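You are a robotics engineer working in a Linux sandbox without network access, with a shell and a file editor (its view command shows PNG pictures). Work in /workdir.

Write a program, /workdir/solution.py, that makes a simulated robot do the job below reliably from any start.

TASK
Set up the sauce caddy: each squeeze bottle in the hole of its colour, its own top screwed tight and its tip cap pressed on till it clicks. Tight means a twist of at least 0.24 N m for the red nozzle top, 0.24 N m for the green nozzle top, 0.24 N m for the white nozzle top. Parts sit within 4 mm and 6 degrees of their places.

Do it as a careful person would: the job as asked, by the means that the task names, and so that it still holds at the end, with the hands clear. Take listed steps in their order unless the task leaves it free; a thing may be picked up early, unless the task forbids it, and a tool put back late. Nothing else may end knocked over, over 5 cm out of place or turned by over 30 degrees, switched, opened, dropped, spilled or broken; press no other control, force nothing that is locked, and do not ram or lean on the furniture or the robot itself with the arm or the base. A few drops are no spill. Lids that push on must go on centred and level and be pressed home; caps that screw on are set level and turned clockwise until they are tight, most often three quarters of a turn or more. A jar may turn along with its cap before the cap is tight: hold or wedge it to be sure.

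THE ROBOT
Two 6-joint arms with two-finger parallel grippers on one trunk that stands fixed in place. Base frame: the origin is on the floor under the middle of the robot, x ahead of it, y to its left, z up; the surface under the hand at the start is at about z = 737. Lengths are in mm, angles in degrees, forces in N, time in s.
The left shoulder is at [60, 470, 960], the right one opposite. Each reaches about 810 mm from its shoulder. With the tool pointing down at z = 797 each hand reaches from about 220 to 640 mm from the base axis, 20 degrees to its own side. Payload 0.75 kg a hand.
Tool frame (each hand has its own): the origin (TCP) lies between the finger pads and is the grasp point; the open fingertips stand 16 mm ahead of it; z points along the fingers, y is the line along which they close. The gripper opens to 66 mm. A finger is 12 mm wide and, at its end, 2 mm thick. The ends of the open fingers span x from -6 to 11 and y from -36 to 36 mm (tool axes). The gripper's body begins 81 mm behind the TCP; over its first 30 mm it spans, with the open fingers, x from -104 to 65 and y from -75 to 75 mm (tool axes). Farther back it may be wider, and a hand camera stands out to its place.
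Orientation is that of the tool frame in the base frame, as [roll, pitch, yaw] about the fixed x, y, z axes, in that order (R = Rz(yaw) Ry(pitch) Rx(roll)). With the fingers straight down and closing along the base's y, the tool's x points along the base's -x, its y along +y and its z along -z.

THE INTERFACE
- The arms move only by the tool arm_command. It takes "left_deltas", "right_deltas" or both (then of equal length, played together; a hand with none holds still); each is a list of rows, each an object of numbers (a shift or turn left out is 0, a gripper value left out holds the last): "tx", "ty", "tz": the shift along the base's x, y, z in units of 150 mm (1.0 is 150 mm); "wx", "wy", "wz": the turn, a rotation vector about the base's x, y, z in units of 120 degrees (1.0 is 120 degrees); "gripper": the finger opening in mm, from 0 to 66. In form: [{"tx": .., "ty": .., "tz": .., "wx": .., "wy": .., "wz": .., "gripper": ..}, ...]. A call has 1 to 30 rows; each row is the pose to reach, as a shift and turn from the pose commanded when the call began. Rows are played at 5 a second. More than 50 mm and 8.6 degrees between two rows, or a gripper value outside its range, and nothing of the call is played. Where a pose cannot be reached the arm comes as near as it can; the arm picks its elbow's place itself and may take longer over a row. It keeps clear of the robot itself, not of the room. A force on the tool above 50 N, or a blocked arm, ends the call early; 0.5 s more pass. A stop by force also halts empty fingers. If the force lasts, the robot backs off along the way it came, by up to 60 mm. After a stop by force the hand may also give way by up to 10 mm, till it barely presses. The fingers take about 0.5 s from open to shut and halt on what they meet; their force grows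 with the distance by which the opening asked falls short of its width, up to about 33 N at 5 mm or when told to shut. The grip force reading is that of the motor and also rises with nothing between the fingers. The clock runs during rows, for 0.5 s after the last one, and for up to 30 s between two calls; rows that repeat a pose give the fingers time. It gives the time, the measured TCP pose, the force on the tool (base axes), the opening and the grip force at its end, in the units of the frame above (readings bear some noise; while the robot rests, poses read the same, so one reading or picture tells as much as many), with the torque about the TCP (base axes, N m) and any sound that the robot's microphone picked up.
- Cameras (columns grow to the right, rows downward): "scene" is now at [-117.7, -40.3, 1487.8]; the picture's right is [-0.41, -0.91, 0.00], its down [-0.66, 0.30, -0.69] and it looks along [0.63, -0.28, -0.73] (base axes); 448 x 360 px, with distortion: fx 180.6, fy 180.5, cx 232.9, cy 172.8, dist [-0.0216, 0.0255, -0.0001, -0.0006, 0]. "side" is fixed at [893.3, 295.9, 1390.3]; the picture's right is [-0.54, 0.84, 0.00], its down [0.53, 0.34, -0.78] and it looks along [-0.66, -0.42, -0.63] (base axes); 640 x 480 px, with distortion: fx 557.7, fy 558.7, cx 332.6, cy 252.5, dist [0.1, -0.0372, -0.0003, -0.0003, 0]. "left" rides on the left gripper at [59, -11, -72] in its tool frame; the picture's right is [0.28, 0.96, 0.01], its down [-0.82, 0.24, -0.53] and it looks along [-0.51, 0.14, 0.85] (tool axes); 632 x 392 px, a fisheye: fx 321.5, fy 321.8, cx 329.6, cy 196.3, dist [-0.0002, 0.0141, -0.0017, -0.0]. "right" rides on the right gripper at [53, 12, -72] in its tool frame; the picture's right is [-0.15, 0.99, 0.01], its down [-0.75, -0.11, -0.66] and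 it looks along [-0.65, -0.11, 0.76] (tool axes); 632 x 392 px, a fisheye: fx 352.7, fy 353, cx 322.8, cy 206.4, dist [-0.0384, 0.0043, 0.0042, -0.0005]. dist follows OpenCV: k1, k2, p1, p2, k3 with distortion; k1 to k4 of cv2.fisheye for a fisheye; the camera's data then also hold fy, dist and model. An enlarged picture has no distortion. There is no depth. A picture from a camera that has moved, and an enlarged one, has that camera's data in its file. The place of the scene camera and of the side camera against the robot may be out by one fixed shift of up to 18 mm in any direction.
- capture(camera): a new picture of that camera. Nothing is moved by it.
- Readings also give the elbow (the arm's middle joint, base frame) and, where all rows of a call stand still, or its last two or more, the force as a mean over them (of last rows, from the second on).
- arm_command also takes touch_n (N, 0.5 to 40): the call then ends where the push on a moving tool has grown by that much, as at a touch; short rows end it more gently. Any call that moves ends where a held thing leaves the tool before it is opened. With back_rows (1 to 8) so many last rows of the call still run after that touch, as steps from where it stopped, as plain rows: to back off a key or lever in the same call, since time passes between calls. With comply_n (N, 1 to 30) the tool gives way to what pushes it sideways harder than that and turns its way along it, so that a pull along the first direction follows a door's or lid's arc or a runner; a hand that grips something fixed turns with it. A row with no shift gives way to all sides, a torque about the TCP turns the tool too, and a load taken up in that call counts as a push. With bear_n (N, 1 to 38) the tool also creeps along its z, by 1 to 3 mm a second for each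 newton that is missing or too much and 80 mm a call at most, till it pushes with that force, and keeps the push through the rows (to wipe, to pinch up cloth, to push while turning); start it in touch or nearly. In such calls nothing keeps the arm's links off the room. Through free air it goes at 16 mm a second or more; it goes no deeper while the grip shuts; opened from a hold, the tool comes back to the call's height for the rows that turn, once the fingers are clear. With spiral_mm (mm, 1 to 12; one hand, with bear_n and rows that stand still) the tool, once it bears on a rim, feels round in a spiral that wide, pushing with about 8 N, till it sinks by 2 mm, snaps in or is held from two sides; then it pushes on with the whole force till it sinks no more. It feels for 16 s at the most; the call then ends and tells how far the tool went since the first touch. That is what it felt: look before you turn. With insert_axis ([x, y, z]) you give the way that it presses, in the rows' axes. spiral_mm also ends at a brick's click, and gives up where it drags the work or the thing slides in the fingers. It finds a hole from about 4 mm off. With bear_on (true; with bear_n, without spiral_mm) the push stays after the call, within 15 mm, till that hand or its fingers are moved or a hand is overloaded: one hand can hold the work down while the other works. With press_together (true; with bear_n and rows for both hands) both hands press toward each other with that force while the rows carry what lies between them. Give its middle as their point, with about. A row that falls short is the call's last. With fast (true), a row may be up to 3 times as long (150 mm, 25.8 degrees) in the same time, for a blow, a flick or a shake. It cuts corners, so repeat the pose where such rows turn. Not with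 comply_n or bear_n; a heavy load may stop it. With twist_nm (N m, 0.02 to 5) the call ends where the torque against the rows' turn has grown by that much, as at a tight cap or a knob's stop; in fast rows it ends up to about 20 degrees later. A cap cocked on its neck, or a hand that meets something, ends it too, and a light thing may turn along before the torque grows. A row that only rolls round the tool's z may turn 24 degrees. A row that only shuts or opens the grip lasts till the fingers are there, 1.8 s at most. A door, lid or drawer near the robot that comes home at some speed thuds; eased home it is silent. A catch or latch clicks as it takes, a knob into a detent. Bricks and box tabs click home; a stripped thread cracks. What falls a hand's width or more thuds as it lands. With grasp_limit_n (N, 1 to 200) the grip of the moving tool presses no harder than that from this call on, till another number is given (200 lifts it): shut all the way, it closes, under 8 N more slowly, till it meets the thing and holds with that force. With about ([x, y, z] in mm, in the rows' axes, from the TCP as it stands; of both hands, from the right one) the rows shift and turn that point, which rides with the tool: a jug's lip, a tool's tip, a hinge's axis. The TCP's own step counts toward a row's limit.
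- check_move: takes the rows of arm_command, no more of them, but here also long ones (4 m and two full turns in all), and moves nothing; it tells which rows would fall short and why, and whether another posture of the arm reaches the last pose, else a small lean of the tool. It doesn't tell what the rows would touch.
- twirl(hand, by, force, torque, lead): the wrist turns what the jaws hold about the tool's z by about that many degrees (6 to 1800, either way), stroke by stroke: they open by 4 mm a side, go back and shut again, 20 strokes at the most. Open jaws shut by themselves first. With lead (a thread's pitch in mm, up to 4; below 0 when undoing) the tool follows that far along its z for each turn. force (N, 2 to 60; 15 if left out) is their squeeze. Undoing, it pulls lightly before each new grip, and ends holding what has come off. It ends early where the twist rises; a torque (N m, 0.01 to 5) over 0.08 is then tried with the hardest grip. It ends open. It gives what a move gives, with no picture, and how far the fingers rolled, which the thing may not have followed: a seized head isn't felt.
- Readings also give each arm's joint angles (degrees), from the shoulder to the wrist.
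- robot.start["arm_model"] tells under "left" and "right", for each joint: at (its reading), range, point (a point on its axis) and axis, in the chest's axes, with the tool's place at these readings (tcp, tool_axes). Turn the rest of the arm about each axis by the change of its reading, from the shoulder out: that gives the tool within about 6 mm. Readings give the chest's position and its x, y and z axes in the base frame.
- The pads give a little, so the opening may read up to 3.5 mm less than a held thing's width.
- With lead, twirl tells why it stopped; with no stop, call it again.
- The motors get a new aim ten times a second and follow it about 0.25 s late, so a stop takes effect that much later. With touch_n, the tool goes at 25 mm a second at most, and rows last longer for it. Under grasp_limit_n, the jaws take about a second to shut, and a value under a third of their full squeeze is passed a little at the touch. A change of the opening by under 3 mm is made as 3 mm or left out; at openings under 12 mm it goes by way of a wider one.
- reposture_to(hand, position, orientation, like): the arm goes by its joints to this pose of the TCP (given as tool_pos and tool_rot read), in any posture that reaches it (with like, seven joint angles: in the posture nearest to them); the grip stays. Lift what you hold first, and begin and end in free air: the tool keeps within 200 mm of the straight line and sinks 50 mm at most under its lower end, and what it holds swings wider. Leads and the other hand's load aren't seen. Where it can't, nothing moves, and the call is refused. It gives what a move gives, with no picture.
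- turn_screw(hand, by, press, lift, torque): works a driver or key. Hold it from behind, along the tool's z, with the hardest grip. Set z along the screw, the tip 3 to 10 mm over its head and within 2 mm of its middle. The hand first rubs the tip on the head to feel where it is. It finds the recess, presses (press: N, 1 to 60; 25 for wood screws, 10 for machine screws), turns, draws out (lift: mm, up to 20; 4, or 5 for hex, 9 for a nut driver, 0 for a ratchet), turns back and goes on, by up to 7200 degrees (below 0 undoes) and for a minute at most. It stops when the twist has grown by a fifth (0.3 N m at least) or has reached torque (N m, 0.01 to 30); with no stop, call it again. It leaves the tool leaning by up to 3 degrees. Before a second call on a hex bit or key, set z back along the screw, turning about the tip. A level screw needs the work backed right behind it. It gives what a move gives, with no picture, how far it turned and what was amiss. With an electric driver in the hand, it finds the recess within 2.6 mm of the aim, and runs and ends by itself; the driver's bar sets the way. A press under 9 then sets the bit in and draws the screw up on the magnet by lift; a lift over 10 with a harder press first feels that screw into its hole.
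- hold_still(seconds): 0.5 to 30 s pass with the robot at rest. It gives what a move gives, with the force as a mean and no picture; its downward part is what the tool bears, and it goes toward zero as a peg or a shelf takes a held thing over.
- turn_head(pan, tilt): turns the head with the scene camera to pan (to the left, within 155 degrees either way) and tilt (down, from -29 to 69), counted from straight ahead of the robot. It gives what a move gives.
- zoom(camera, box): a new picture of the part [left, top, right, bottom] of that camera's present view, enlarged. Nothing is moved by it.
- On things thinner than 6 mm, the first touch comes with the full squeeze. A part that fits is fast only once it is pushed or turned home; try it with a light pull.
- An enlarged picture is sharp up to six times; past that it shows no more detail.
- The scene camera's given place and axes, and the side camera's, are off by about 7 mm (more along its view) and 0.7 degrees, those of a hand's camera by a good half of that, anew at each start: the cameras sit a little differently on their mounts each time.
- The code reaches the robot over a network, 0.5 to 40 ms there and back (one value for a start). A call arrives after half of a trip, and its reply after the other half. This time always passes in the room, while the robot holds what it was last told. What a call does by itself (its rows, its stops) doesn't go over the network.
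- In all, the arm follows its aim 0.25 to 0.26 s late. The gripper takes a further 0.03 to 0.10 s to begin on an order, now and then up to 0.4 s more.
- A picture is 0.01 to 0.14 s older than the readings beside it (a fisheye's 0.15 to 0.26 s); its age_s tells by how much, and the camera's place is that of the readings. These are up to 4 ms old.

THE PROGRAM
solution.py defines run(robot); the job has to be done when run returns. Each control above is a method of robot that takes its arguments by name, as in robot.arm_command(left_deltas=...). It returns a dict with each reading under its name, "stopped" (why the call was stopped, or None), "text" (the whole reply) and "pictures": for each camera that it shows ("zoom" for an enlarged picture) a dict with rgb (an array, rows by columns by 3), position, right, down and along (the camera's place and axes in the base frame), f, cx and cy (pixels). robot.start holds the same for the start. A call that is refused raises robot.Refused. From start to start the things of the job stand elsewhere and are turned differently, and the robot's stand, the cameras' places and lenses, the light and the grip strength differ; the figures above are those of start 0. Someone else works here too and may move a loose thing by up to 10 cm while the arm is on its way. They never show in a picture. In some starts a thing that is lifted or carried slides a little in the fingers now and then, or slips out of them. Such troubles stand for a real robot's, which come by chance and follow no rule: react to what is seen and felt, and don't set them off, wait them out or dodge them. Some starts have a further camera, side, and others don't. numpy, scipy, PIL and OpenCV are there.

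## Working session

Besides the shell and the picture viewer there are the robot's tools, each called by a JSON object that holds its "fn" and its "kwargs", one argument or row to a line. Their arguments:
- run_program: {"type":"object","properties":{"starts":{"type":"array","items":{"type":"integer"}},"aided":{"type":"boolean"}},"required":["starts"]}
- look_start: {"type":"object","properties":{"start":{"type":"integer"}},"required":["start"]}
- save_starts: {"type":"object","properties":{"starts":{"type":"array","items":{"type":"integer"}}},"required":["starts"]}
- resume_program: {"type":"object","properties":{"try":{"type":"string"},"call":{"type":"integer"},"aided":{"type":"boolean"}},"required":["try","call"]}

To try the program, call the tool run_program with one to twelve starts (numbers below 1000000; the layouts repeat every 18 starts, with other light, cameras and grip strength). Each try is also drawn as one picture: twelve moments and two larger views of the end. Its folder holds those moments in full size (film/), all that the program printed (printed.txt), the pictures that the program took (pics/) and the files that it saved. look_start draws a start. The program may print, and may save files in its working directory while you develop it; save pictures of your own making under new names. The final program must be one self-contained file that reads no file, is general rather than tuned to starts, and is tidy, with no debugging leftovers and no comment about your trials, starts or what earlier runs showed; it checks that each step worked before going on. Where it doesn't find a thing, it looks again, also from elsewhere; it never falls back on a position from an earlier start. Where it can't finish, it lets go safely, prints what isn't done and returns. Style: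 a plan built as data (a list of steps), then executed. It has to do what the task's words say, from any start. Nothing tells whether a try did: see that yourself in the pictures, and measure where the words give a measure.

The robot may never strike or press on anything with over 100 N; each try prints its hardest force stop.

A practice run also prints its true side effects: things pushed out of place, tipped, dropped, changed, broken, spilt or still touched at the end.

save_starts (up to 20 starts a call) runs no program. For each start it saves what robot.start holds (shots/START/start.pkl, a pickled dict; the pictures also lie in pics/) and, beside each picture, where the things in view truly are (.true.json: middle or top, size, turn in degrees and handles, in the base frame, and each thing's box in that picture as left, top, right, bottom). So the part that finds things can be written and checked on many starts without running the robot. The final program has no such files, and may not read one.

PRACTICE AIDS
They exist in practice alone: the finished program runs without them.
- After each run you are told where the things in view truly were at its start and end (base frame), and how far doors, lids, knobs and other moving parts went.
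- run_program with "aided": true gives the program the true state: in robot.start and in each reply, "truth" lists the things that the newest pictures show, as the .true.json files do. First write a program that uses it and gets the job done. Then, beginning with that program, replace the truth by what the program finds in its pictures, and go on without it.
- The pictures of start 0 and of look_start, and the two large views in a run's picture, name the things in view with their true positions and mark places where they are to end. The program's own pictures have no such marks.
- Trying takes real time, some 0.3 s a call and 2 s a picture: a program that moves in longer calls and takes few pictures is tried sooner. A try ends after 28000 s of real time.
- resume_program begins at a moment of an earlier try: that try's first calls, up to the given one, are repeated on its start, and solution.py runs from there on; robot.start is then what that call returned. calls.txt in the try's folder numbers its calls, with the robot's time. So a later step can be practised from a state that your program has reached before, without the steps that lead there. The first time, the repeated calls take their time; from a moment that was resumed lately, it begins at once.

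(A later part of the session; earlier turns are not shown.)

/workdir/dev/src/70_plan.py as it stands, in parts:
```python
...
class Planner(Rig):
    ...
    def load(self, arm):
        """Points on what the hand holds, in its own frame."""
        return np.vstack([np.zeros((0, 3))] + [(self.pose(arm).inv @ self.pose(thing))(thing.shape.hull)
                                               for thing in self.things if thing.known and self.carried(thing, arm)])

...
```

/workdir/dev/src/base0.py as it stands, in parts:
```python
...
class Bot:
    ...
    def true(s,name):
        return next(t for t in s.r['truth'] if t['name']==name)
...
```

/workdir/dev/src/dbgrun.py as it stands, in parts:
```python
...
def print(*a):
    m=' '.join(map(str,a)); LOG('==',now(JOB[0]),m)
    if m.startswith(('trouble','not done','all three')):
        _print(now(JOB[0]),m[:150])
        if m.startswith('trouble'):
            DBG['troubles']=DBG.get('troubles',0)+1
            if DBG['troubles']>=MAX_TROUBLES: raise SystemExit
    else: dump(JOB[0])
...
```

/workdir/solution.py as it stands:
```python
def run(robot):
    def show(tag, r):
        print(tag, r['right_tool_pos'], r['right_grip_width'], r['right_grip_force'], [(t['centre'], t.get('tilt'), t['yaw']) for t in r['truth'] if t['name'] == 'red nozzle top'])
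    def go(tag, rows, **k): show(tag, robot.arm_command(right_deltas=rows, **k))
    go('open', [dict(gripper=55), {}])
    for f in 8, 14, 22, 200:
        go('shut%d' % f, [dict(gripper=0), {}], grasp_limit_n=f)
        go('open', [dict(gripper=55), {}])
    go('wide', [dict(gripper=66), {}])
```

```bash
cd /workdir; cat dev/src/85_fit.py dev/src/90_job.py
```

```text
# ---------------------------------------------------------------- putting the parts together

# heights on the base: where a part meets it, where it rests and where it is home; how near it must be set
Joint = namedtuple("Joint", "mouth rest home slack")
JOINTS = {TOP: Joint(132.0, 125.5, 119.2, 0.8), CAP: Joint(47.0, 37.2, 35.7, 0.5)}
PITCH, STROKE, OVERRUN = 4.0, 160.0, 45.0
BLUR = 3.5  # how far the height of a top on its bottle may be misjudged
UPRIGHT = 3.0  # the most that a bottle may lean while it is worked on
SNUG, TIGHT, FIRM = 0.12, 0.36, 0.5  # N m as read at the wrist: the first drag, the least that counts, the aim
# into a hole: the bottle's foot toward the robot, its height over the plate and its lean
ENTRY = [(-4, 6, 6), (-4, 2, 6), (-4, -2, 6), (-4, -3, 6), (-2, -3.5, 6), (0, -4, 6), (1.5, -5, 6), (3, -6, 5.5),
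         (2.5, -8, 4), (1.5, -11, 2), (0, -14, 0)]


class Fitter(Handler):
    """Sets, screws, presses and inserts."""

    def relative(self, thing, base):
        return self.pose(base).inv @ self.pose(thing)

    def sits_on(self, thing, base, height):
        """Whether a part sits straight on its base, at most that high."""
        pose = self.relative(thing, base)
        return norm(pose.p[:2]) < 2.5 and angle(pose.axis, Z) < 10 and pose.p[2] < height

    def set_on(self, thing, base):
        """Lowers a held top or cap onto its base and leaves it there."""
        arm, joint = thing.parent, JOINTS[thing.shape]

        def goal(height, offset=np.zeros(3)):
            return self.carrying(thing, self.pose(base)(height * Z) + offset, self.pose(base).axis)

        self.find_whole(arm, base, 0.5)
        for attempt in range(5):
            self.glide(arm, goal(joint.mouth + 7))
            self.check_hold(arm, thing)
            self.unsettle(base, 0.3, 0.2)
            self.sight(arm, base)
            self.settle(arm, goal(joint.mouth + 2.5), joint.slack, 1.5, 1.5, Z, self.belief[thing].p, tries=8)
            feel = [goal(joint.mouth - 3, (1 + attempt / 2) * rz(phi) @ X) for phi in range(0, 361, 60) if attempt]
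            self.trace(arm, [goal(joint.mouth - 1), goal(joint.mouth - 3), *feel, goal(joint.rest - 1)])
            self.check_hold(arm, thing)
            if self.sits_on(thing, base, joint.mouth - 3):
                break
        else:
            raise Trouble(f"the {thing.name} doesn't go onto the {base.name}")
        if not self.sits_on(thing, base, joint.rest + 1):
            self.glide(arm, goal(joint.rest - 1), step=3)
        self.let_go(thing, base)
        self.find_whole(arm, base, 0.3)
        self.find_again(arm, thing, 0.5, 1)
        if not self.sits_on(thing, base, joint.mouth - 2):
            raise Trouble(f"the {thing.name} doesn't sit on the {base.name}")

    def from_above(self, arm, pose, hold, solids, opening, rolls):
        """A posture a little over a part, from which the hand can come down on it and roll; or None."""
        way = self.choose(arm, [(0, [tool + 30 * Z, tool]) for tool in spins(pose, hold)], solids, opening)
        if way and self.room(arm, [np.r_[q[:5], roll] for q in way[1] for roll in rolls], solids, opening).min() > 3:
            return np.r_[way[1][0][:5], rolls[0]]

    def screw_start(self, arm, pose, solids):
        rolls = 20 * arm.sign - 100 + np.linspace(0, STROKE + OVERRUN, 12)
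        return self.from_above(arm, pose, Pose(17 * Z, pointing(0, 0)), solids, 60, rolls)

    def press_start(self, arm, pose, solids):
        return self.from_above(arm, pose, Pose((CAP.height + 16) * Z, pointing(0, 0)), solids, 30, [0])

    def screw(self, arm, top):
        """Turns a top clockwise, stroke by stroke, till it is down and tight."""
        bottle, joint = top.parent, JOINTS[TOP]
        start = self.screw_start(arm, self.pose(top), self.obstacles(arm, [top]))
        if start is None:
            raise Trouble(f"the {top.name} can't be turned where it is")
        self.grip(arm, 60)
        self.travel(arm, start)
        twist = 0.0
        for _ in range(10):
            self.unsettle(top, [0.1, 0.1, 0.7], 0.3)
            self.find_whole(arm, top, 0.7)
            if twist > TIGHT or angle(self.pose(top).axis, Z) > 2 * UPRIGHT:
                break
            pose, tool = self.pose(top), self.pose(arm)
            goal = Pose(pose(18 * Z), swing(tool.axis, -self.pose(bottle).axis) @ tool.R)
            if norm(goal.p - tool.p) > 8:
                self.glide(arm, goal + Z)
            self.settle(arm, goal, 0.9, 2.5, 1.0, tries=5)
            twist = self.stroke(arm, top)
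            self.roll(arm, start[5] - arm.q[5])
        self.glide(arm, self.pose(arm) + 45 * Z, step=12)
        if twist <= TIGHT or not self.sits_on(top, bottle, joint.home + BLUR):
            raise Trouble(f"the {top.name} doesn't get tight")
        self.place(top, bottle, Pose(joint.home * Z), [0.15, 0.15, 1, 0.2, 0.2, 1])
        top.fastened = True

    def stroke(self, arm, top):
        """Grips a top, turns it by one stroke and lets go; gives the last twist. The last turn is made by feel."""
        self.relax(arm)
        self.grip(arm, 0, grasp_limit_n=200)
        self.expect_width(arm, top)
        start, height = arm.q[5], self.belief[top].p[2] - JOINTS[TOP].home
        reply = self.roll(arm, np.clip((height - BLUR) * 360 / PITCH, 4, STROKE), push=4, twist_nm=0.25)
        for _ in range(32):
            twist = reply[arm.side + "_torque"][2]
            if twist > FIRM or arm.q[5] - start > STROKE + (OVERRUN if twist > SNUG else -10):
                break
            reply = self.roll(arm, np.interp(twist, [SNUG, 2 * SNUG], [5, 2.5], left=12))
        self.belief.nudge(top, np.r_[-min((arm.q[5] - start) * PITCH / 360, height) * Z, 0, 0, 0])
        self.grip(arm, 60)
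        self.relax(arm)
        return twist

    def press(self, arm, cap):
        """Presses a cap home with the shut fingertips."""
        top, joint = cap.parent, JOINTS[CAP]
        start = self.press_start(arm, self.pose(cap), self.obstacles(arm, [cap]))
        if start is None:
            raise Trouble(f"the {cap.name} can't be pressed where it is")

        def over(gap):
            return Pose(self.pose(cap)((CAP.height + gap) * Z), arm.tool(start).R) @ Pose([-3.6, 0, -16])

        self.grip(arm, 30)
        self.travel(arm, start)
        self.find_whole(arm, top, 0.5)
        self.find_again(arm, cap, 0.3, 1)
        self.glide(arm, over(7))
        self.grip(arm, 2)
        self.settle(arm, over(2), 1, 1.5, 1.5)
        clicks = self.clicks
        self.glide(arm, over(-2))
        force = self.push(arm, 36, lambda: self.clicks > clicks)
        self.glide(arm, self.pose(arm) + 25 * Z)
        self.grip(arm, 40)
        self.find_whole(arm, top, 1)
        self.find_again(arm, cap, 1, 1)
        most = joint.rest + 0.5 if self.clicks > clicks else (joint.rest + joint.home) / 2 * (force > 30)
        if not self.sits_on(cap, top, most):
            raise Trouble(f"the {cap.name} doesn't click")
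        self.place(cap, top, Pose(joint.home * Z), [0.15, 0.15, 0.3, 0.5, 0.5, 1])
        cap.fastened = True

    def push(self, arm, most, enough):
        """Pushes down harder and harder till it is enough, and eases off again; gives the last force."""
        q, rest, height = arm.q, arm.aim, arm.reading.p[2]
        last, felt = arm.tool(rest), [0.0]
        for force in range(6, most + 22, 3):
            aim = arm.tool(rest + arm.strain(q, -force * Z))
            reply = self.command(arm, [last.gap(aim)] * 2)
            last, felt = aim, [felt[-1], reply[arm.side + "_force"][2]]
            if reply["stopped"] or enough() or np.mean(felt) > most or arm.reading.p[2] < height - 8:
                break
        if not reply["stopped"]:
            self.command(arm, [last.gap(arm.tool(rest)) * share for share in (0.5, 1, 1)])
        arm.lead = np.zeros(6)
        return np.mean(felt)

    def insert(self, bottle):
        """Leans a held bottle's foot into its hole, rights it and lowers it to the bottom."""
        arm = bottle.parent
        toward = unit((arm.shoulder - self.pose(arm).p) * [1, 1, 0])

        def goal(shift, height, lean):
            return self.carrying(bottle, self.hole(bottle).p + shift * toward + height * Z,
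                                 unit(Z + math.tan(math.radians(lean)) * toward))

        for _ in range(4):
            self.glide(arm, goal(0, LIFT, 0), step=10)
            for back in goal(90, LIFT + 15, 0), goal(45, LIFT + 40, 0), goal(0, LIFT + 40, 0):
                path = self.line(arm, self.posture(arm), back, 15)
                if path and self.room(arm, path, self.obstacles(arm), load=self.load(arm)).min() > 10:
                    self.follow(arm, path)
                    break
            self.check_hold(arm, bottle)
            planned = self.hole(bottle).p
            self.find_again(arm, self.caddy, 1, 0.2)
            if norm(self.hole(bottle).p - planned) > 15:
                raise Trouble("the caddy has moved")
            self.glide(arm, goal(0, LIFT, 0), step=12)
            self.glide(arm, goal(-4, 9, 6), step=6)
            self.check_hold(arm, bottle)
            self.sight(arm, self.caddy)
            self.settle(arm, goal(*ENTRY[0]), 1.2, 2, 1.5, Z, self.belief[bottle].p, tries=3)
            self.trace(arm, [goal(*point) for point in ENTRY[1:]])
            self.check_hold(arm, bottle)
            if self.in_hole(bottle, -7):
                break
        else:
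            raise Trouble(f"the {bottle.name} doesn't go into its hole")
        self.glide(arm, goal(0, -HOLE_DEPTH - 1, 0), step=5)
        self.let_go(bottle, self.caddy)
        self.unsettle(self.caddy, [1.5, 1.5, 0], [0, 0, 0.5])
        self.find_again(arm, bottle, 1.5, 1)
        self.sight(arm, self.caddy)
        if not self.stowed(bottle):
            raise Trouble(f"the {bottle.name} doesn't stand in its hole")


# ---------------------------------------------------------------- the job

Step = namedtuple("Step", "title kit done act")
STEADYING = [(i + j, hold_at(BOTTLE, height, pointing(0, tilt)))
             for (i, height), (j, tilt) in product(enumerate((74, 70, 80)), enumerate((86, 81)))]
PATIENCE = 9  # failures that one bottle's steps may have


class Job(Fitter):
    """One hand steadies each bottle on the board while the other fits its top and cap; then it goes into the caddy."""

    def __init__(self, robot):
        super().__init__(robot)
        self.holder, self.worker = self.arms
        self.calibrated, self.staged, self.checked = set(), None, False

    # the first look

    def look_round(self):
        for arm in self.arms:
            self.park(arm)
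        self.survey()
        for pan in -25, 25:
            if not self.caddy.known:
                self.survey(pan)
        if not self.caddy.known:
            raise Trouble("the caddy is not in sight")

    def learn_arms(self):
        for arm in self.arms:
            if arm not in self.calibrated:
                self.calibrate(arm)
                self.calibrated.add(arm)
        self.look_round()
        tops = [self.middle(kit.top) for kit in self.kits.values() if kit.top.known]
        self.holder, self.worker = sorted(self.arms, key=lambda arm: -sum(norm(top - arm.shoulder) for top in tops))

    # the steps for one bottle

    def loose(self, kit):
        """The top and the cap as far as they are still to be fetched."""
        return [part for part, base in ((kit.top, kit.bottle), (kit.cap, kit.top)) if part.parent is not base]

    def find_parts(self, kit):
        for part in kit:
            if not part.known:
                self.search(part)

    def prepare_parts(self, kit):
        """Looks at the loose parts from near, and moves those that the working hand can't take as they lie."""
        for part in self.loose(kit):
            if not part.inspected:
                self.inspect(part)
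                if not next(self.ways(self.worker, part, without=[kit.bottle]), None):
                    self.shift(part, self.worker)

    def steadying(self, kit, pose):
        """The way for the holding hand to a bottle at a pose, if the other hand can do all its work there."""
        solids = self.obstacles(self.holder, [kit.bottle, self.worker])
        ways = [(cost, self.reach_for(self.holder, BOTTLE, pose, hold, solids)) for cost, hold in STEADYING]
        ways = sorted((Way(cost + way[0], self.holder, way[1]) for cost, way in ways if way), key=lambda way: way.cost)
        return next((way for way in ways[:3 if self.caution else 6] if self.workable(kit, pose, way.postures[1])), None)

    def workable(self, kit, pose, holding):
        """Whether the working hand can fetch, screw and press beside the holding arm's posture."""
        arm, top = self.worker, pose @ Pose(JOINTS[TOP].home * Z)
        seats = {TOP: pose @ Pose(JOINTS[TOP].rest * Z), CAP: top @ Pose(JOINTS[CAP].rest * Z)}
        more = self.arm_solids(self.holder, holding, 52) + [Solid(pose, *solid) for solid in BOTTLE.solids]
        solids = self.obstacles(arm, [*kit, self.holder]) + more
        if self.screw_start(arm, top, solids) is None or self.press_start(arm, seats[CAP], solids) is None:
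            return False
        for part in self.loose(kit):
            more += [Solid(top, *solid) for solid in TOP.solids if part is kit.cap]
            if not next(self.ways(arm, part, seats[part.shape], 10, more=more, without=[kit.bottle]), None):
                return False
        return True

    def suits(self, kit, pose):
        with self.cautious():
            return self.steadying(kit, pose)

    def work_cost(self, point):
        near, far = (norm((point - arm.shoulder)[:2]) for arm in (self.worker, self.holder))
        return math.inf if near > 535 or far > 760 else abs(near - 440) / 12 + max(0, far - 640) / 10

    def stage(self, kit):
        """Stands a bottle where both hands can work on it."""
        small = [part for other in self.kits.values() for part in self.loose(other) if part.known]
        span = {part: norm(self.middle(part) - self.holder.shoulder) for part in small}
        small = sorted((part for part in small if span[part] < 830 or part in kit), key=span.get)
        while not self.try_staging(kit):
            if not small:
                raise Trouble(f"there is no place to work on the {kit.bottle.name}")
            self.shift(small.pop(0), self.worker)
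        self.staged = kit

    def try_staging(self, kit):
        bottle, pose = kit.bottle, self.pose(kit.bottle)
        if angle(pose.axis, Z) < 3 and self.work_cost(pose.p) < 7 and self.suits(kit, pose):
            return True
        arms = self.get_at(bottle)
        for point in self.free_places(bottle, self.work_cost)[:16]:
            seat = Pose(point, self.board.R)
            if self.suits(kit, seat) and self.fetch(bottle, arms, seat):
                self.set_down(bottle, seat)
                return True
        return False

    def steadied(self, kit):
        return kit.bottle.parent is self.holder and angle(self.pose(kit.bottle).axis, Z) < UPRIGHT

    def release(self, bottle):
        if bottle.parent is self.holder:
            self.park(self.worker)
            self.find_again(self.leave(bottle), bottle, 0.3, 0.2)

    def steady(self, kit):
        self.release(kit.bottle)
        way = self.steadying(kit, self.pose(kit.bottle))
        if way is None:
            raise Trouble(f"the {kit.bottle.name} can't be held where it stands")
        self.take(kit.bottle, way)
        self.check_hold(self.holder, kit.bottle)

    def put_on(self, part, base):
        joint = JOINTS[part.shape]
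        if not self.fetch(part, [self.worker], self.pose(base) @ Pose(joint.rest * Z), joint.mouth - joint.rest):
            raise Trouble(f"there is no way to bring the {part.name} to the {base.name}")
        self.set_on(part, base)

    def stow(self, kit):
        bottle = kit.bottle
        self.release(bottle)
        seat = self.hole(bottle) @ Pose(-HOLE_DEPTH * Z)
        if not self.fetch(bottle, self.arms, seat, HOLE_DEPTH):
            self.shift(bottle, self.nearest_arm(seat.p))
            if not self.fetch(bottle, self.arms, seat, HOLE_DEPTH):
                raise Trouble(f"there is no way to bring the {bottle.name} to its hole")
        self.insert(bottle)
        self.checked = False

    # when a step has failed, and at the end

    def clear_hands(self):
        """Puts down what is held, draws the hands back and parks them."""
        self.staged = None
        for arm in self.worker, self.holder:
            if self.held(arm):
                self.put_away(self.held(arm))
            elif not self.parked(arm):
                self.grip(arm, min(66, arm.opening + 14), grasp_limit_n=200)
                path = self.line(arm, self.posture(arm), backed(self.pose(arm), 40) + 15 * Z, 12)
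                if path and self.room(arm, path[-1], self.obstacles(arm)) > 10:
                    self.follow(arm, path)
            self.park(arm)

    def start_over(self):
        self.clear_hands()
        self.look_round()
        self.checked = True


def make_plan(job):
    """All steps in their order. Each can tell whether it is done, so the plan can be taken up again anywhere."""
    def steps_for(colour):
        kit = bottle, top, cap = job.kits[colour]
        return [
            Step(f"prepare the {colour} top and cap", kit, lambda: all(part.inspected for part in job.loose(kit)),
                 lambda: job.prepare_parts(kit)),
            Step(f"stand the {colour} bottle at a work place", kit, lambda: cap.fastened or job.staged is kit,
                 lambda: job.stage(kit)),
            Step(f"hold the {colour} bottle", kit, lambda: cap.fastened or job.steadied(kit),
                 lambda: job.steady(kit)),
            Step(f"set the {colour} top on", kit, lambda: top.parent is bottle, lambda: job.put_on(top, bottle)),
            Step(f"screw the {colour} top tight", kit, lambda: top.fastened, lambda: job.screw(job.worker, top)),
            Step(f"set the {colour} cap on", kit, lambda: cap.parent is top, lambda: job.put_on(cap, top)),
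            Step(f"press the {colour} cap home", kit, lambda: cap.fastened, lambda: job.press(job.worker, cap)),
            Step(f"put the {colour} bottle into its hole", kit, lambda: job.stowed(bottle), lambda: job.stow(kit))]

    plan = [Step("learn how the arms truly stand", None, lambda: len(job.calibrated) == 2, job.learn_arms)]
    plan += [Step(f"find the {colour} parts", kit, lambda kit=kit: all(part.known for part in kit),
                  lambda kit=kit: job.find_parts(kit)) for colour, kit in job.kits.items()]
    for colour in sorted(job.holes, key=lambda colour: abs(job.holes[colour][0])):
        plan += steps_for(colour)
    return plan + [Step("clear the hands and look the work over", None, lambda: job.checked, job.start_over)]


def attempt(job, act):
    """Runs an action; gives whether it worked."""
    try:
        act()
        return True
    except (Trouble, job.robot.Refused) as trouble:
        print("trouble:", trouble)
        return False


def execute(job, plan):
    """Does the first open step again and again. A bottle that keeps failing waits for the others."""
    failures = Counter()
    while True:
        steps = [step for step in plan if failures[step.kit] < PATIENCE and not step.done()]
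        if not steps or failures[None] >= PATIENCE:
            return
        step = min(steps, key=lambda step: failures[step.kit] // 3 if step.kit else 0)
        job.whim = 3.0 * failures[step.kit]
        print(step.title)
        if not attempt(job, step.act):
            failures[step.kit] += 1
            while failures[None] < PATIENCE and not attempt(job, job.start_over):
                failures[None] += 1
                job.whim += 3.0


def run(robot):
    job = Job(robot)
    if not any(attempt(job, job.look_round) for _ in range(3)):
        print("not done: nothing was moved, since the work was not found")
        return
    plan = make_plan(job)
    execute(job, plan)
    attempt(job, job.clear_hands)
    undone = [step.title for step in plan if not step.done()]
    print("not done: " + "; ".join(undone) if undone else "all three bottles stand in the caddy, closed and capped")
```

```bash
cd /workdir; cat dev/src/dbg.py dev/src/dbgrun.py; cat dev/build.sh; sed 's/all three bottles.*/OK/; s/shift //g' dev/mock_a.txt | cut -c1-400
```

```text
# ---- dev only
import pickle, time
np.set_printoptions(precision=2, suppress=True, linewidth=200)
class Logged:
    def __init__(s, robot):
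        s.robot, s.start, s.Refused = robot, robot.start, robot.Refused; s.state = {}; s.truth = {}; s.n = 0; s.rec('start', {}, robot.start)
    def rec(s, name, kw, r):
        s.state.update({k: v for k, v in r.items() if k.startswith(('left', 'right', 'time'))})
        s.truth.update({t['name']: t for t in r.get('truth') or []}); s.last_truth = {t['name']: t for t in r.get('truth') or []}
        d = {k: v for k, v in r.items() if k != 'pictures'}
        d['pictures'] = {c: {k: (cv2.imencode('.png', v[..., ::-1])[1] if k == 'rgb' else v) for k, v in p.items()} for c, p in r.get('pictures', {}).items()}
        d['state'] = dict(s.state)
        with open('log.pkl', 'ab') as f: pickle.dump((name, kw, d), f)
    def __getattr__(s, name):
        def f(**kw):
            s.n += 1; r = getattr(s.robot, name)(**kw); s.rec(name, kw, r)
            ex = [l for l in r['text'].split('\n') if l and not l.startswith(('left_', 'right_', 'chest', 'head', 'time_s', 'left joints', 'right joints'))] if name not in ('zoom', 'capture') else []
            if r.get('stopped') or ex: LOG('  #%d' % s.n, name, r.get('stopped'), ex)
            return r
        return f
def LOG(*a):
    with open('log.txt', 'a') as f: f.write(' '.join(map(str, a)) + '\n')
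_locate, _observe, _measure = locate, Belief.observe, Rig.measure
DBG = {}
def locate(view, shape, colour, guess, doubt, covers=(), turns=None):
    DBG['args'] = a = view, shape, colour, guess, doubt, covers, turns; DBG['fit'] = _locate(*a); return DBG['fit']
def observe(s, *a):
    DBG['surprise'] = _observe(s, *a); return DBG['surprise']
Belief.observe = observe
def measure(s, view, shape, colour, where, *a, **k):
    DBG['surprise'] = -1; t0 = time.process_time(); r = _measure(s, view, shape, colour, where, *a, **k); f = DBG['fit']; guess = DBG['args'][3]
    DBG['k'] = DBG.get('k', 0) + 1; nm = next((t.name for t in s.things if t.shape is shape and t.colour == colour), type(shape).__name__)
    im = np.ascontiguousarray(view.rgb[..., ::-1])
    for pose, col, rad in ((guess, (255, 100, 0), 6), (f.pose, (0, 255, 255) if r else (0, 0, 255), 10)):
        px = view.trace(shape.contour(pose, view.eye), DBG['args'][5])[1]
        for u in px[view.shows(px)]: cv2.circle(im, (int(u[0] * 8), int(u[1] * 8)), rad, col, -1, cv2.LINE_AA, 3)
    txt = 'v%03d #%d %s %s %s %.2f n%d s%.1f' % (DBG['k'], s.robot.n, view.arm.side if view.arm else 'scene', nm, 'ok' if r else 'FAIL', f.score, f.count, DBG['surprise'])
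    cv2.putText(im, txt, (4, 20), 0, .6, (0, 0, 0), 4); cv2.putText(im, txt, (4, 20), 0, .6, (255, 255, 0), 1); cv2.imwrite('v%03d.jpg' % DBG['k'], im)
    with open('fits.pkl', 'ab') as fh:
        pickle.dump(dict(k=DBG['k'], n=s.robot.n, name=nm, colour=colour, cam=(view.pose.p, view.pose.R), guess=(guess.p, guess.R), fit=(f.pose.p, f.pose.R), doubt=DBG['args'][4], score=f.score, ok=bool(r),
                         covers=[(next((n for n, v in globals().items() if v is sh), getattr(sh,'opening',None)), p.p, p.R) for sh, p in DBG['args'][5]], turns=DBG['args'][6],
                         shape=next((n for n, v in globals().items() if v is shape), None)), fh)
    LOG('   ', txt, 'moved', centred(shape, guess).gap(centred(shape, f.pose)).round(1), 'd%.0f' % norm(f.pose(shape.middle) - view.eye), '%.1fs' % (time.process_time() - t0))
    return r
Rig.measure = measure

_settle=Rig.settle
def settle(s,arm,pose,across,along,tilt,axis=None,point=(0,0,0),tries=6):
    n0=s.robot.n; g0=(s.pose(arm)@Pose(point)).gap(pose@Pose(point)); r=_settle(s,arm,pose,across,along,tilt,axis,point,tries)
    LOG('    settle',arm.side,(across,along,tilt),g0[:3].round(1),'->',(s.pose(arm)@Pose(point)).gap(pose@Pose(point)).round(1),'in',s.robot.n-n0,'miss %.1f'%r); return r
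Rig.settle=settle
import io, base64, zlib, copy
def _ids(): return {id(v):k for k,v in globals().items() if isinstance(v,(Lathe,Caddy)) or (isinstance(v,type) and v.__module__==Pose.__module__)}
def dump(rig,*more):
    ids=_ids()
    class Pk(pickle.Pickler):
        def persistent_id(s,o): return 'robot' if isinstance(o,Logged) else 'none' if isinstance(o,np.ndarray) and o.size>60000 else ids.get(id(o))
    b=io.BytesIO(); Pk(b).dump((rig,rig.robot.n,rig.robot.truth,DBG.get('k',0))+more); open('ck_%d.txt'%rig.robot.n,'w').write('CK=%r\n'%base64.b64encode(zlib.compress(b.getvalue())))
    LOG('checkpoint',rig.robot.n)
def restore(robot):
    rb=Logged(robot)
    class Up(pickle.Unpickler):
        def persistent_load(s,k): return rb if k=='robot' else None if k=='none' else globals()[k]
    rig,rb.n,rb.truth,DBG['k'],*more=Up(io.BytesIO(zlib.decompress(base64.b64decode(CK)))).load(); return (rig,*more)

NAMES={BOTTLE:'%s squeeze bottle',TOP:'%s nozzle top',CAP:'%s tip cap'}
def now(job): return '#%d t%.0f'%(job.robot.n,job.robot.state.get('time_s',0))
def err(job,thing):
    t=job.robot.last_truth.get('wooden sauce caddy' if thing.shape is CADDY else NAMES[thing.shape]%thing.colour)
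    if t and 'centre' in t: return 'err %s tilt %s/%.1f'%((job.pose(thing)([0,0,33] if thing.shape is CADDY else thing.shape.middle)-t['centre']).round(1),t.get('tilt'),angle(job.pose(thing).axis,Z))
    return ''
def traced(cls,name,before=None,after=None):
    f=getattr(cls,name)
    def g(s,*a,**k):
        if before: LOG('  '+now(s),name,before(s,*a,**k))
        r=f(s,*a,**k)
        if after: LOG('  '+now(s),name,'->',after(s,r,*a,**k))
        return r
    setattr(cls,name,g)
def rel(P): return '%s lean %.1f'%(P.p.round(1),angle(P.axis,Z))
traced(Handler,'take',lambda s,t,w:'%s %s c%.0f q%s tilt %.0f'%(t.name,w.arm.side,w.cost,w.postures[1].round(),angle(w.arm.tool(w.postures[1]).axis,-Z)),lambda s,r,t,w:'width %.1f'%w.arm.opening)
traced(Handler,'shift',lambda s,t,w:t.name)
traced(Handler,'let_go',lambda s,t,p:'%s at %s q%s'%(t.name,rel(s.pose(p).inv@s.pose(t)),t.parent.q.round()))
traced(Handler,'check_hold',None,lambda s,r,a,t:'%s slid %.1f mid %s ax %s w%.1f'%(t.name,r,s.belief[t](t.shape.middle).round(1),s.belief[t].axis.round(2),a.opening))
traced(Fitter,'sits_on',None,lambda s,r,t,b,h:'%s %s %s (<%.1f)'%(r,t.name,rel(s.relative(t,b)),h))
traced(Fitter,'stroke',None,lambda s,r,a,t:'twist %.2f q5 %.0f h %.1f'%(r,a.q[5],s.belief[t].p[2]))
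traced(Fitter,'push',None,lambda s,r,a,*x:'F %d clicks %d'%(r,s.clicks))
traced(Surveyor,'seek',None,lambda s,r,v,t:'%s %s %s %s'%(t.name,r,r and s.middle(t).round(),r and err(s,t)))
traced(Surveyor,'inspect',None,lambda s,r,t:'%s %s ax %s'%(t.name,s.middle(t).round(),s.pose(t).axis.round(2)))
traced(Surveyor,'calibrate',None,lambda s,r,a:'%s %s'%(a.side,s.belief[a,'error']))
traced(Planner,'travel',None,lambda s,r,a,g:'%s %s'%(a.side,g.round()))
_sight=Rig.sight
def sight(s,arm,thing,**k):
    r=_sight(s,arm,thing,**k); e=err(s,thing)
    if e: LOG('       ',e)
    return r
Rig.sight=sight
_trace=Rig.trace
def trace(s,arm,poses):
    r=_trace(s,arm,poses); t=s.held(arm)
    LOG('  '+now(s),'trace short by',s.pose(arm).gap(poses[-1]).round(1),'F',r[arm.side+'_force'],'hole '+rel(s.hole(t).inv@s.pose(t)) if t and t.shape is BOTTLE else ''); return r
Rig.trace=trace
_roll=Rig.roll
def roll(s,arm,degrees,*a,**k):
    q=arm.q[5]; r=_roll(s,arm,degrees,*a,**k); o=s.other(arm).side
    if degrees>0: LOG('     roll %.0f got %.1f Tz %.2f other %.2f Fz %.0f'%(degrees,arm.q[5]-q,r[arm.side+'_torque'][2],r[o+'_torque'][2],r[arm.side+'_force'][2]))
    return r
Rig.roll=roll
_print=print; JOB=[]
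def print(*a):
    m=' '.join(map(str,a)); LOG('==',now(JOB[0]),m)
    if m.startswith(('trouble','not done','all three')):
        _print(now(JOB[0]),m[:150])
        if m.startswith('trouble'):
            DBG['troubles']=DBG.get('troubles',0)+1
            if DBG['troubles']>=MAX_TROUBLES: raise SystemExit
    else: dump(JOB[0])
_init=Job.__init__
def init(s,robot): _init(s,robot); JOB.append(s)
Job.__init__=init
_run=run; MAX_TROUBLES=3
def run(robot):
    try:
        if 'CK' in globals():
            job,=restore(robot); JOB.append(job); plan=make_plan(job); execute(job,plan); attempt(job,job.clear_hands); print('not done:',[s.title for s in plan if not s.done()])
        else: _run(Logged(robot))
    except SystemExit: _print('gave up')
    except Exception:
        import traceback; LOG(traceback.format_exc()); _print(traceback.format_exc()[-400:])
_push=Fitter.push
def push(s,arm,*a):
    _c=s.command; p0=arm.reading; o=s.other(arm); o0=o.reading
    def c(*a,**k):
        r=_c(*a,**k); LOG('      push F',r[arm.side+'_force'],'d',p0.gap(arm.reading).round(1),'w',arm.opening,'other',o0.gap(o.reading)[:3].round(1),r[o.side+'_force']); return r
    s.command=c
    try: return _push(s,arm,*a)
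    finally: del s.command
Fitter.push=push
#!/bin/bash
# build.sh final | dbg [extra files...]
cd /workdir
case "$1" in
  final) cat dev/src/[1-9][0-9]_*.py > solution.py ;;
  dbg) shift; cat dev/src/[1-9][0-9]_*.py dev/src/dbg.py dev/src/dbgrun.py "$@" > solution.py ;;
esac
python3 -m py_compile solution.py && wc -l solution.py
0  cpu 60s robot 792s calls 415 | red top | red cap | OK
1  cpu 67s robot 801s calls 417 | green top | green cap | OK
3  cpu 65s robot 621s calls 335 | green top | white top | green cap | trouble: there is no place to work on the green bottle | green cap | green top | trouble: there is no place to work on the green bottle | not done: stand the green bottle at a work place; hold the green bottle; set the green top on; screw the green top tight; set the green cap on; press the green cap home; put the gree
2  cpu 85s robot 790s calls 417 | green top | red top | green cap | OK
5  cpu 57s robot 825s calls 423 | green cap | white top | red cap | OK
6  cpu 140s robot 446s calls 253 | green top | green cap | white cap | white top | trouble: there is no place to work on the green bottle | white cap | green top | green cap | trouble: there is no place to work on the green bottle | red cap | red top | red cap | trouble: there is no place to work on the red bottle | red cap | red top | trouble: t
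7  cpu 91s robot 765s calls 398 | white top | OK
4  cpu 304s robot 771s calls 420 | red top | white cap | green cap | green top | white top | trouble: there is no place to work on the green bottle | green top | green cap | trouble: there is no place to work on the green bottle | green top | red top | red cap | trouble: there is no place to work on the red bottle | green top | not done: stand the gree
8  cpu 82s robot 802s calls 421 | white top | red top | red cap | OK
9  cpu 79s robot 832s calls 428 | red cap | white top | OK
11  cpu 63s robot 751s calls 396 | white top | OK
10  cpu 66s robot 743s calls 393 | white top | OK
13  cpu 48s robot 736s calls 391 | white top | OK
12  cpu 87s robot 816s calls 427 | red top | red cap | green top | OK
15  cpu 71s robot 773s calls 398 | green top | OK
14  cpu 132s robot 814s calls 427 | red top | white cap | white top | OK
16  cpu 94s robot 806s calls 417 | green top | red cap | OK
17  cpu 81s robot 489s calls 267 | red top | green cap | green top | trouble: there is no place to work on the green bottle | green cap | green top | trouble: there is no place to work on the green bottle | red cap | red top | trouble: there is no place to work on the red bottle | red cap | red top | trouble: there is no place to work on the red bottle | not done:
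```

```bash
cd /workdir; cat dev/mock.py; cat dev/mockall.sh
```

```text
"""kinematic dry run: python3 dev/mock.py START [flip] (no pictures; every sighting succeeds)"""
import sys,os,pickle,json,glob,numpy as np,time,types
s=int(sys.argv[1]); flip='flip' in sys.argv; verbose='v' in sys.argv
G={}
for _f in sorted(glob.glob('/workdir/dev/src/[1-9][0-9]_*.py')): exec(compile(open(_f).read(),_f,'exec'),G)
globals().update({k:v for k,v in G.items() if not k.startswith('__')})
np.set_printoptions(precision=0,suppress=True,linewidth=200)
st=pickle.load(open(f'/workdir/shots/{s}/start.pkl','rb')); T={}
for f in glob.glob(f'/workdir/shots/{s}/pics/*.true.json'):
    T.update({t['name']:t for t in json.load(open(f))['things'] if 'size' in t})
NAMES={BOTTLE:'%s squeeze bottle',TOP:'%s nozzle top',CAP:'%s tip cap'}
J={}; rows_n=[0,0]
class Fake:
    class Refused(Exception): pass
    def __init__(s): s.start=st; s.r={k:v for k,v in st.items() if k not in('pictures','truth')}; s.r['text']=''; s.r['stopped']=None; s.arms={h:Arm(h,st) for h in('left','right')}; s.q={h:a.q for h,a in s.arms.items()}
    def arm_command(s,**kw):
        job=J['job']; ex={}; rows_n[1]+=1
        for h,a in s.arms.items():
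            P0=a.tool(s.q[h]); last=np.zeros(6); rows=kw.get(h+'_deltas',[]); assert len(rows)<=30; rows_n[0]+=len(rows)
            for row in rows:
                d=np.array([row.get(k,0) for k in('tx','ty','tz','wx','wy','wz')])*np.repeat([150,120],3); g=P0.nudged(last).gap(P0.nudged(d)); last=d
                assert norm(g[:3])<=50 and (norm(g[3:])<=8.6 or norm(g[:3])<1e-3 and norm(g[3:])<24),g
                q=a.nearest(P0.nudged(d),s.q[h],0); s.q[h]=s.q[h] if q is None else q
                if 'gripper' in row:
                    w=row['gripper']; assert 0<=w<=66,w
                    if w==0: t=min(job.things[1:],key=lambda t:norm(job.middle(t)+(20*job.pose(t).axis if t.shape is BOTTLE else 0)-P0.p)); w=2*t.shape.radius-2
                    s.r[h+'_grip_width']=w
            P=a.tool(s.q[h]); s.r[h+'_tool_pos']=list(P.p); s.r[h+'_tool_rot']=to_angles(P.R); s.r[h+'_joint angles']=list(np.insert(s.q[h]*a.signs,2,0)); s.r[h+'_torque']=[0,0,.6*bool(job.staged and job.staged.top.known and job.belief[job.staged.top].p[2]<121)]
        return dict(s.r,**ex)
    def __getattr__(s,n): return lambda **kw: dict(s.r,pictures={'zoom':st['pictures']['scene']})
Arm.softness=lambda s,q:(np.zeros(6),np.zeros(6)); Arm.strain=lambda s,q,f:np.zeros(6)
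Rig.sight=Rig.sight_fingers=Surveyor.confirm=Rig.check=lambda s,*a,**k:True
Surveyor.panorama=lambda s,*a:types.SimpleNamespace(arm=None)
b=T['yellow drying board']; G['find_board']=lambda v,h:Pose(np.array(b['centre'])+[0,0,5],rz(b['yaw']))
def push(s,arm,most,enough): s.clicks+=1; return 16
Fitter.push=push
def seek(s,view,thing):
    t=T.get('wooden sauce caddy' if thing is s.caddy else NAMES[thing.shape]%thing.colour)
    if t is None: print('  missing',thing.name); t=dict(centre=[300,-330,b['centre'][2]+5+(7 if thing.shape is CAP else 23.5)],yaw=0,size=[0,0,47])
    R=rz(t['yaw']+180*flip)@ry(90) if thing.shape is CAP else rz(t['yaw']); P=Pose(np.array(t['centre'],float)-R@([0,0,33] if thing is s.caddy else thing.shape.middle),R)
    if thing is s.caddy: s.holes=dict(zip(COLOURS,CADDY.HOLES))
    elif t.get('tilt',0) in(0,90): P=resting(thing.shape,R,support(s.board,P(thing.shape.middle)))
    s.place(thing,s.floor,s.pose(s.floor).inv@P,[1]*6); return True
Surveyor.seek=seek
Rig.picture=lambda s,*a:None; Surveyor.rest_of=lambda s,v,sh,p:(p,[1]*6)
G['locate']=lambda view,shape,colour,pose,*a:Fit(pose,.8,None,99)
_init=Job.__init__
def init(s,r): _init(s,r); J['job']=s; s.belief.values[s.floor]=Pose([440,0,b['centre'][2]+5])
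Job.__init__=init
out=[]
def P(*a):
    m=' '.join(map(str,a))
    if verbose: print('%5.0f'%(time.process_time()-t0),m)
    elif m.startswith(('trouble','not done','all three')): out.append(m)
G['print']=P
def wrap_(cls,name,fmt):
    f=getattr(cls,name)
    def g(s,*a,**k):
        m=fmt(s,*a,**k)
        if verbose: print('        ',name,m)
        elif name=='shift': out.append('shift '+m)
        return f(s,*a,**k)
    setattr(cls,name,g)
wrap_(Handler,'take',lambda s,t,w:'%s %s c%.0f q%s tilt %.0f'%(t.name,w.arm.side,w.cost,w.postures[1],angle(w.arm.tool(w.postures[1]).axis,-Z)))
wrap_(Handler,'shift',lambda s,t,w:t.name); wrap_(Handler,'let_go',lambda s,t,p:'%s at %s q%s'%(t.name,s.pose(t).p,t.parent.q))
import collections
why=collections.Counter(); _st=Job.workable
def steadying(s,kit,pose,h):
    line=[0]
    def tr(f,e,a):
        if f.f_code is not _st.__code__: return None
        def loc(f,e,a):
            if e=='return': line[0]=(f.f_lineno,getattr(f.f_locals.get('part'),'name',''))
            return loc
        return loc
    if 'why' in sys.argv: sys.settrace(tr)
    r=_st(s,kit,pose,h); sys.settrace(None)
    if 'why' in sys.argv: print('      steadying',pose.p,bool(r),line[0])
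    return r
Job.workable=steadying
if verbose or 'quick' in sys.argv: G['PATIENCE']=2
if os.environ.get('HOOK'): exec(open(os.environ['HOOK']).read())
t0=time.process_time(); G['run'](Fake()); print(s,'flip'*flip,'cpu %.0fs'%(time.process_time()-t0),'robot %.0fs'%(rows_n[0]*.2+rows_n[1]*.5),'calls',rows_n[1],'|',' | '.join(out))
#!/bin/bash
export OMP_NUM_THREADS=1 OPENBLAS_NUM_THREADS=1
for s in ${STARTS:-0 1 2 3 4 5 6 7 8 9 10 11 12 13 14 15 16 17}; do echo $s; done | xargs -P2 -I{} sh -c "python3 /workdir/dev/mock.py {} quick $* 2>&1 | tail -1 | cut -c1-420"
```

View /workdir/start0/pics/000_side.png

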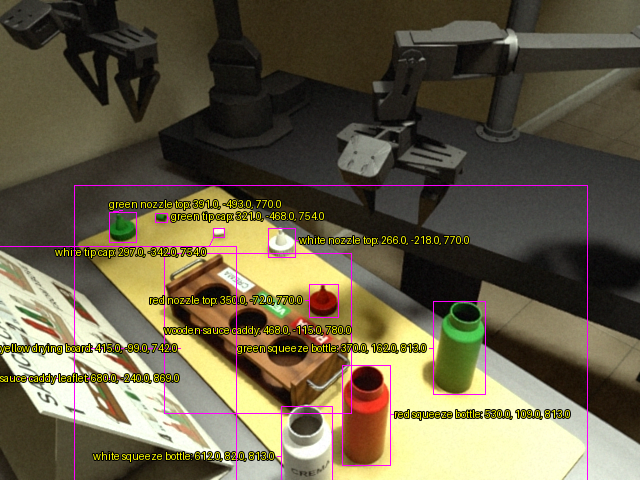

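```bash
cd /workdir; export OMP_NUM_THREADS=1 OPENBLAS_NUM_THREADS=1; (timeout 100 python3 -u dev/mock.py 3 v why > /tmp/m3.txt 2>&1 &) ; timeout 100 python3 -u dev/mock.py 6 v why > /tmp/m6.txt 2>&1; head -50 /tmp/m3.txt; echo ......; head -60 /tmp/m6.txt
python3 - <<'E'
import json,glob
for s in (3,4,6,17):
    T={}
    for f in glob.glob(f'/workdir/shots/{s}/pics/*.true.json'): T.update({t['name']:t for t in json.load(open(f))['things'] if 'size' in t})
    print(s,[(k.split()[0][0]+k.split()[-1][:3],[round(x) for x in v['centre'][:2]],round(v['yaw'])) for k,v in T.items()])
E
```

```text
    0 learn how the arms truly stand
    0 prepare the green top and cap
    1 stand the green bottle at a work place
         shift green top
         take green top right c31 q[ 49.  45.  78.   0.  57. -11.] tilt 0
         let_go green top at [ 468. -416.  746.] q[  8.  32. 106.  -0.  42.  -9.]
         shift white top
         take white top right c29 q[35. 35. 98.  0. 47.  5.] tilt 0
         let_go white top at [ 424. -328.  746.] q[ 21.  29. 111.  -0.  40.   1.]
         shift green cap
         take green cap right c31 q[24. 39. 90.  0. 51. 83.] tilt 0
         let_go green cap at [ 516. -336.  753.] q[17. 40. 89.  0. 51. 83.]
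   21 trouble: there is no place to work on the green bottle
   21 stand the green bottle at a work place
         shift green cap
         take green cap right c34 q[17. 40. 88.  0. 52. 83.] tilt 0
         let_go green cap at [ 537. -380.  753.] q[11. 41. 86.  0. 52. 83.]
         shift green top
         take green top right c28 q[  7.  32. 105.   0.  43.  17.] tilt 0
         let_go green top at [ 468. -416.  746.] q[  8.  32. 105.  -0.  43. -15.]
   37 trouble: there is no place to work on the green bottle
   37 prepare the red top and cap
   37 stand the red bottle at a work place
      steadying [381. -86. 747.] True (78, 'red cap')
         take red bottle right c2 q[ 70.  45.  71. -46.  58. -86.] tilt 40
         let_go red bottle at [381. -86. 746.] q[ 65.  35.  91. -47.  58. -70.]
   41 hold the red bottle
      steadying [381. -86. 747.] True (78, 'red cap')
         take red bottle left c1 q[-60.  54.  93.  -0. -53.   0.] tilt 86
   43 set the red top on
         take red top right c28 q[ 18.  57.  54.   0.  69. -22.] tilt 0
         let_go red top at [381. -86. 872.] q[ 50.  33.  74.   0.  73. -23.]
   46 screw the red top tight
   47 set the red cap on
         take red cap right c38 q[ 4. 49. 71.  0. 60. 82.] tilt 0
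         let_go red cap at [381. -86. 902.] q[ 26.  52.  77.  81. 100.  50.]
   48 press the red cap home
   48 put the red bottle into its hole
         let_go red bottle at [381. -86. 747.] q[-60.  54.  93.  -0. -52.   0.]
         take red bottle left c2 q[-50.  55.  51. -41.  58.  77.] tilt 40
         let_go red bottle at [573.  64. 752.] q[-30.  54.  51. -37.  54.  69.]
   53 prepare the white top and cap
   53 stand the white bottle at a work place
      steadying [381. -86. 747.] True (78, 'white cap')
         take white bottle left c6 q[ -59.   24.  110.   60.   39. -105.] tilt 40
         let_go white bottle at [381. -86. 746.] q[-67.  48.  64.  38.  43. -65.]
   56 hold the white bottle
      steadying [381. -86. 747.] True (78, 'white cap')
         take white bottle left c0 q[-60.  54.  93.  -0. -53.   0.] tilt 86
   58 set the white top on
......
    0 learn how the arms truly stand
    0 prepare the green top and cap
    1 stand the green bottle at a work place
         shift green top
         take green top right c32 q[46. 50. 67. -0. 63.  6.] tilt 0
         let_go green top at [ 406. -338.  750.] q[ 21.  26. 116.   0.  37.   3.]
      steadying [386. -93. 751.] False (73, '')
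      steadying [ 392. -114.  751.] False (73, '')
      steadying [408. -87. 751.] False (73, '')
         shift green cap
         take green cap right c55 q[  35.   43.   88.   24.   71. -142.] tilt 30
         let_go green cap at [ 549. -292.  756.] q[  10.   64.   44.   23.   91. -131.]
      steadying [ 350. -125.  751.] False (73, '')
      steadying [ 355. -146.  751.] False (73, '')
      steadying [ 355. -146.  751.] False (73, '')
      steadying [386. -93. 751.] False (73, '')
      steadying [ 392. -114.  751.] False (73, '')
      steadying [ 377. -141.  751.] False (73, '')
         shift white cap
         take white cap right c31 q[ 35.  36.  96.  -0.  48. -16.] tilt 0
         let_go white cap at [ 377. -204.  757.] q[ 40.  31. 107.  -0.  42. -16.]
      steadying [ 350. -125.  751.] False (73, '')
      steadying [386. -93. 751.] False (73, '')
      steadying [ 392. -114.  751.] False (73, '')
      steadying [ 355. -146.  751.] False (73, '')
      steadying [ 355. -146.  751.] False (73, '')
         shift white top
         take white top right c43 q[ 27.  63.  43.  18.  62. 120.] tilt 20
         let_go white top at [ 410. -269.  750.] q[22. 39. 94. 16. 63. 34.]
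      steadying [ 350. -125.  751.] False (73, '')
      steadying [386. -93. 751.] False (73, '')
      steadying [ 392. -114.  751.] False (73, '')
      steadying [ 355. -146.  751.] False (73, '')
      steadying [ 355. -146.  751.] False (73, '')
   54 trouble: there is no place to work on the green bottle
   54 stand the green bottle at a work place
      steadying [ 350. -125.  751.] False (73, '')
      steadying [386. -93. 751.] False (73, '')
      steadying [ 392. -114.  751.] False (73, '')
      steadying [ 355. -146.  751.] False (73, '')
      steadying [ 355. -146.  751.] False (73, '')
         shift white cap
         take white cap right c40 q[ 40.  30. 107.  -0.  43. -16.] tilt 0
         let_go white cap at [ 566. -223.  757.] q[ 26.  55.  58.  -0.  67. -16.]
      steadying [ 355. -146.  751.] False (73, '')
      steadying [ 355. -146.  751.] False (73, '')
      steadying [ 350. -125.  751.] False (73, '')
      steadying [ 377. -141.  751.] False (73, '')
      steadying [ 392. -114.  751.] False (73, '')
      steadying [386. -93. 751.] False (73, '')
         shift green top
         take green top right c27 q[ 21.  26. 116.  -0.  38. -59.] tilt 0
         let_go green top at [ 406. -338.  750.] q[ 21.  26. 116.  -0.  38. -68.]
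      steadying [ 350. -125.  751.] False (73, '')
      steadying [ 355. -146.  751.] False (73, '')
      steadying [ 355. -146.  751.] False (73, '')
      steadying [ 377. -141.  751.] False (73, '')
      steadying [386. -93. 751.] False (73, '')
      steadying [ 392. -114.  751.] False (73, '')
         shift green cap
3 [('wcad', [563, -18], -90), ('rbot', [365, 23], -132), ('gbot', [382, 320], -135), ('wbot', [390, 134], 5), ('rtop', [593, -296], -13), ('rcap', [583, -428], 102), ('gtop', [387, -88], 163), ('gcap', [488, -280], 121), ('wtop', [418, -221], 10), ('wcap', [360, -380], 137), ('yboa', [491, -42], -90)]
4 [('wcad', [453, 301], -72), ('rbot', [318, 264], 78), ('gbot', [238, 264], -120), ('wbot', [307, 153], -131), ('rtop', [301, 22], 93), ('rcap', [606, -274], -74), ('gtop', [385, -238], -41), ('gcap', [344, -218], 87), ('wtop', [577, -127], -153), ('wcap', [305, -90], -92), ('yboa', [418, 56], -80), ('slea', [708, 105], -84)]
6 [('wcad', [485, 50], -70), ('rbot', [299, 123], 175), ('gbot', [342, -80], -143), ('wbot', [274, 412], 65), ('rtop', [479, -282], -71), ('rcap', [629, -244], 51), ('gtop', [432, -89], 12), ('gcap', [349, -172], -15), ('wtop', [592, -132], 101), ('wcap', [426, -216], -129), ('yboa', [416, 52], -75), ('slea', [701, 201], -87)]
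17 [('wcad', [513, -151], -100), ('rbot', [518, 111], -179), ('gbot', [517, 268], 151), ('wbot', [364, -44], 146), ('rtop', [391, -161], -160), ('rcap', [232, -340], 154), ('gtop', [490, -392], -125), ('gcap', [326, -332], 168), ('wtop', [251, -426], 176), ('wcap', [276, -363], 130), ('yboa', [431, -124], -104), ('slea', [748, -219], -94)]
```

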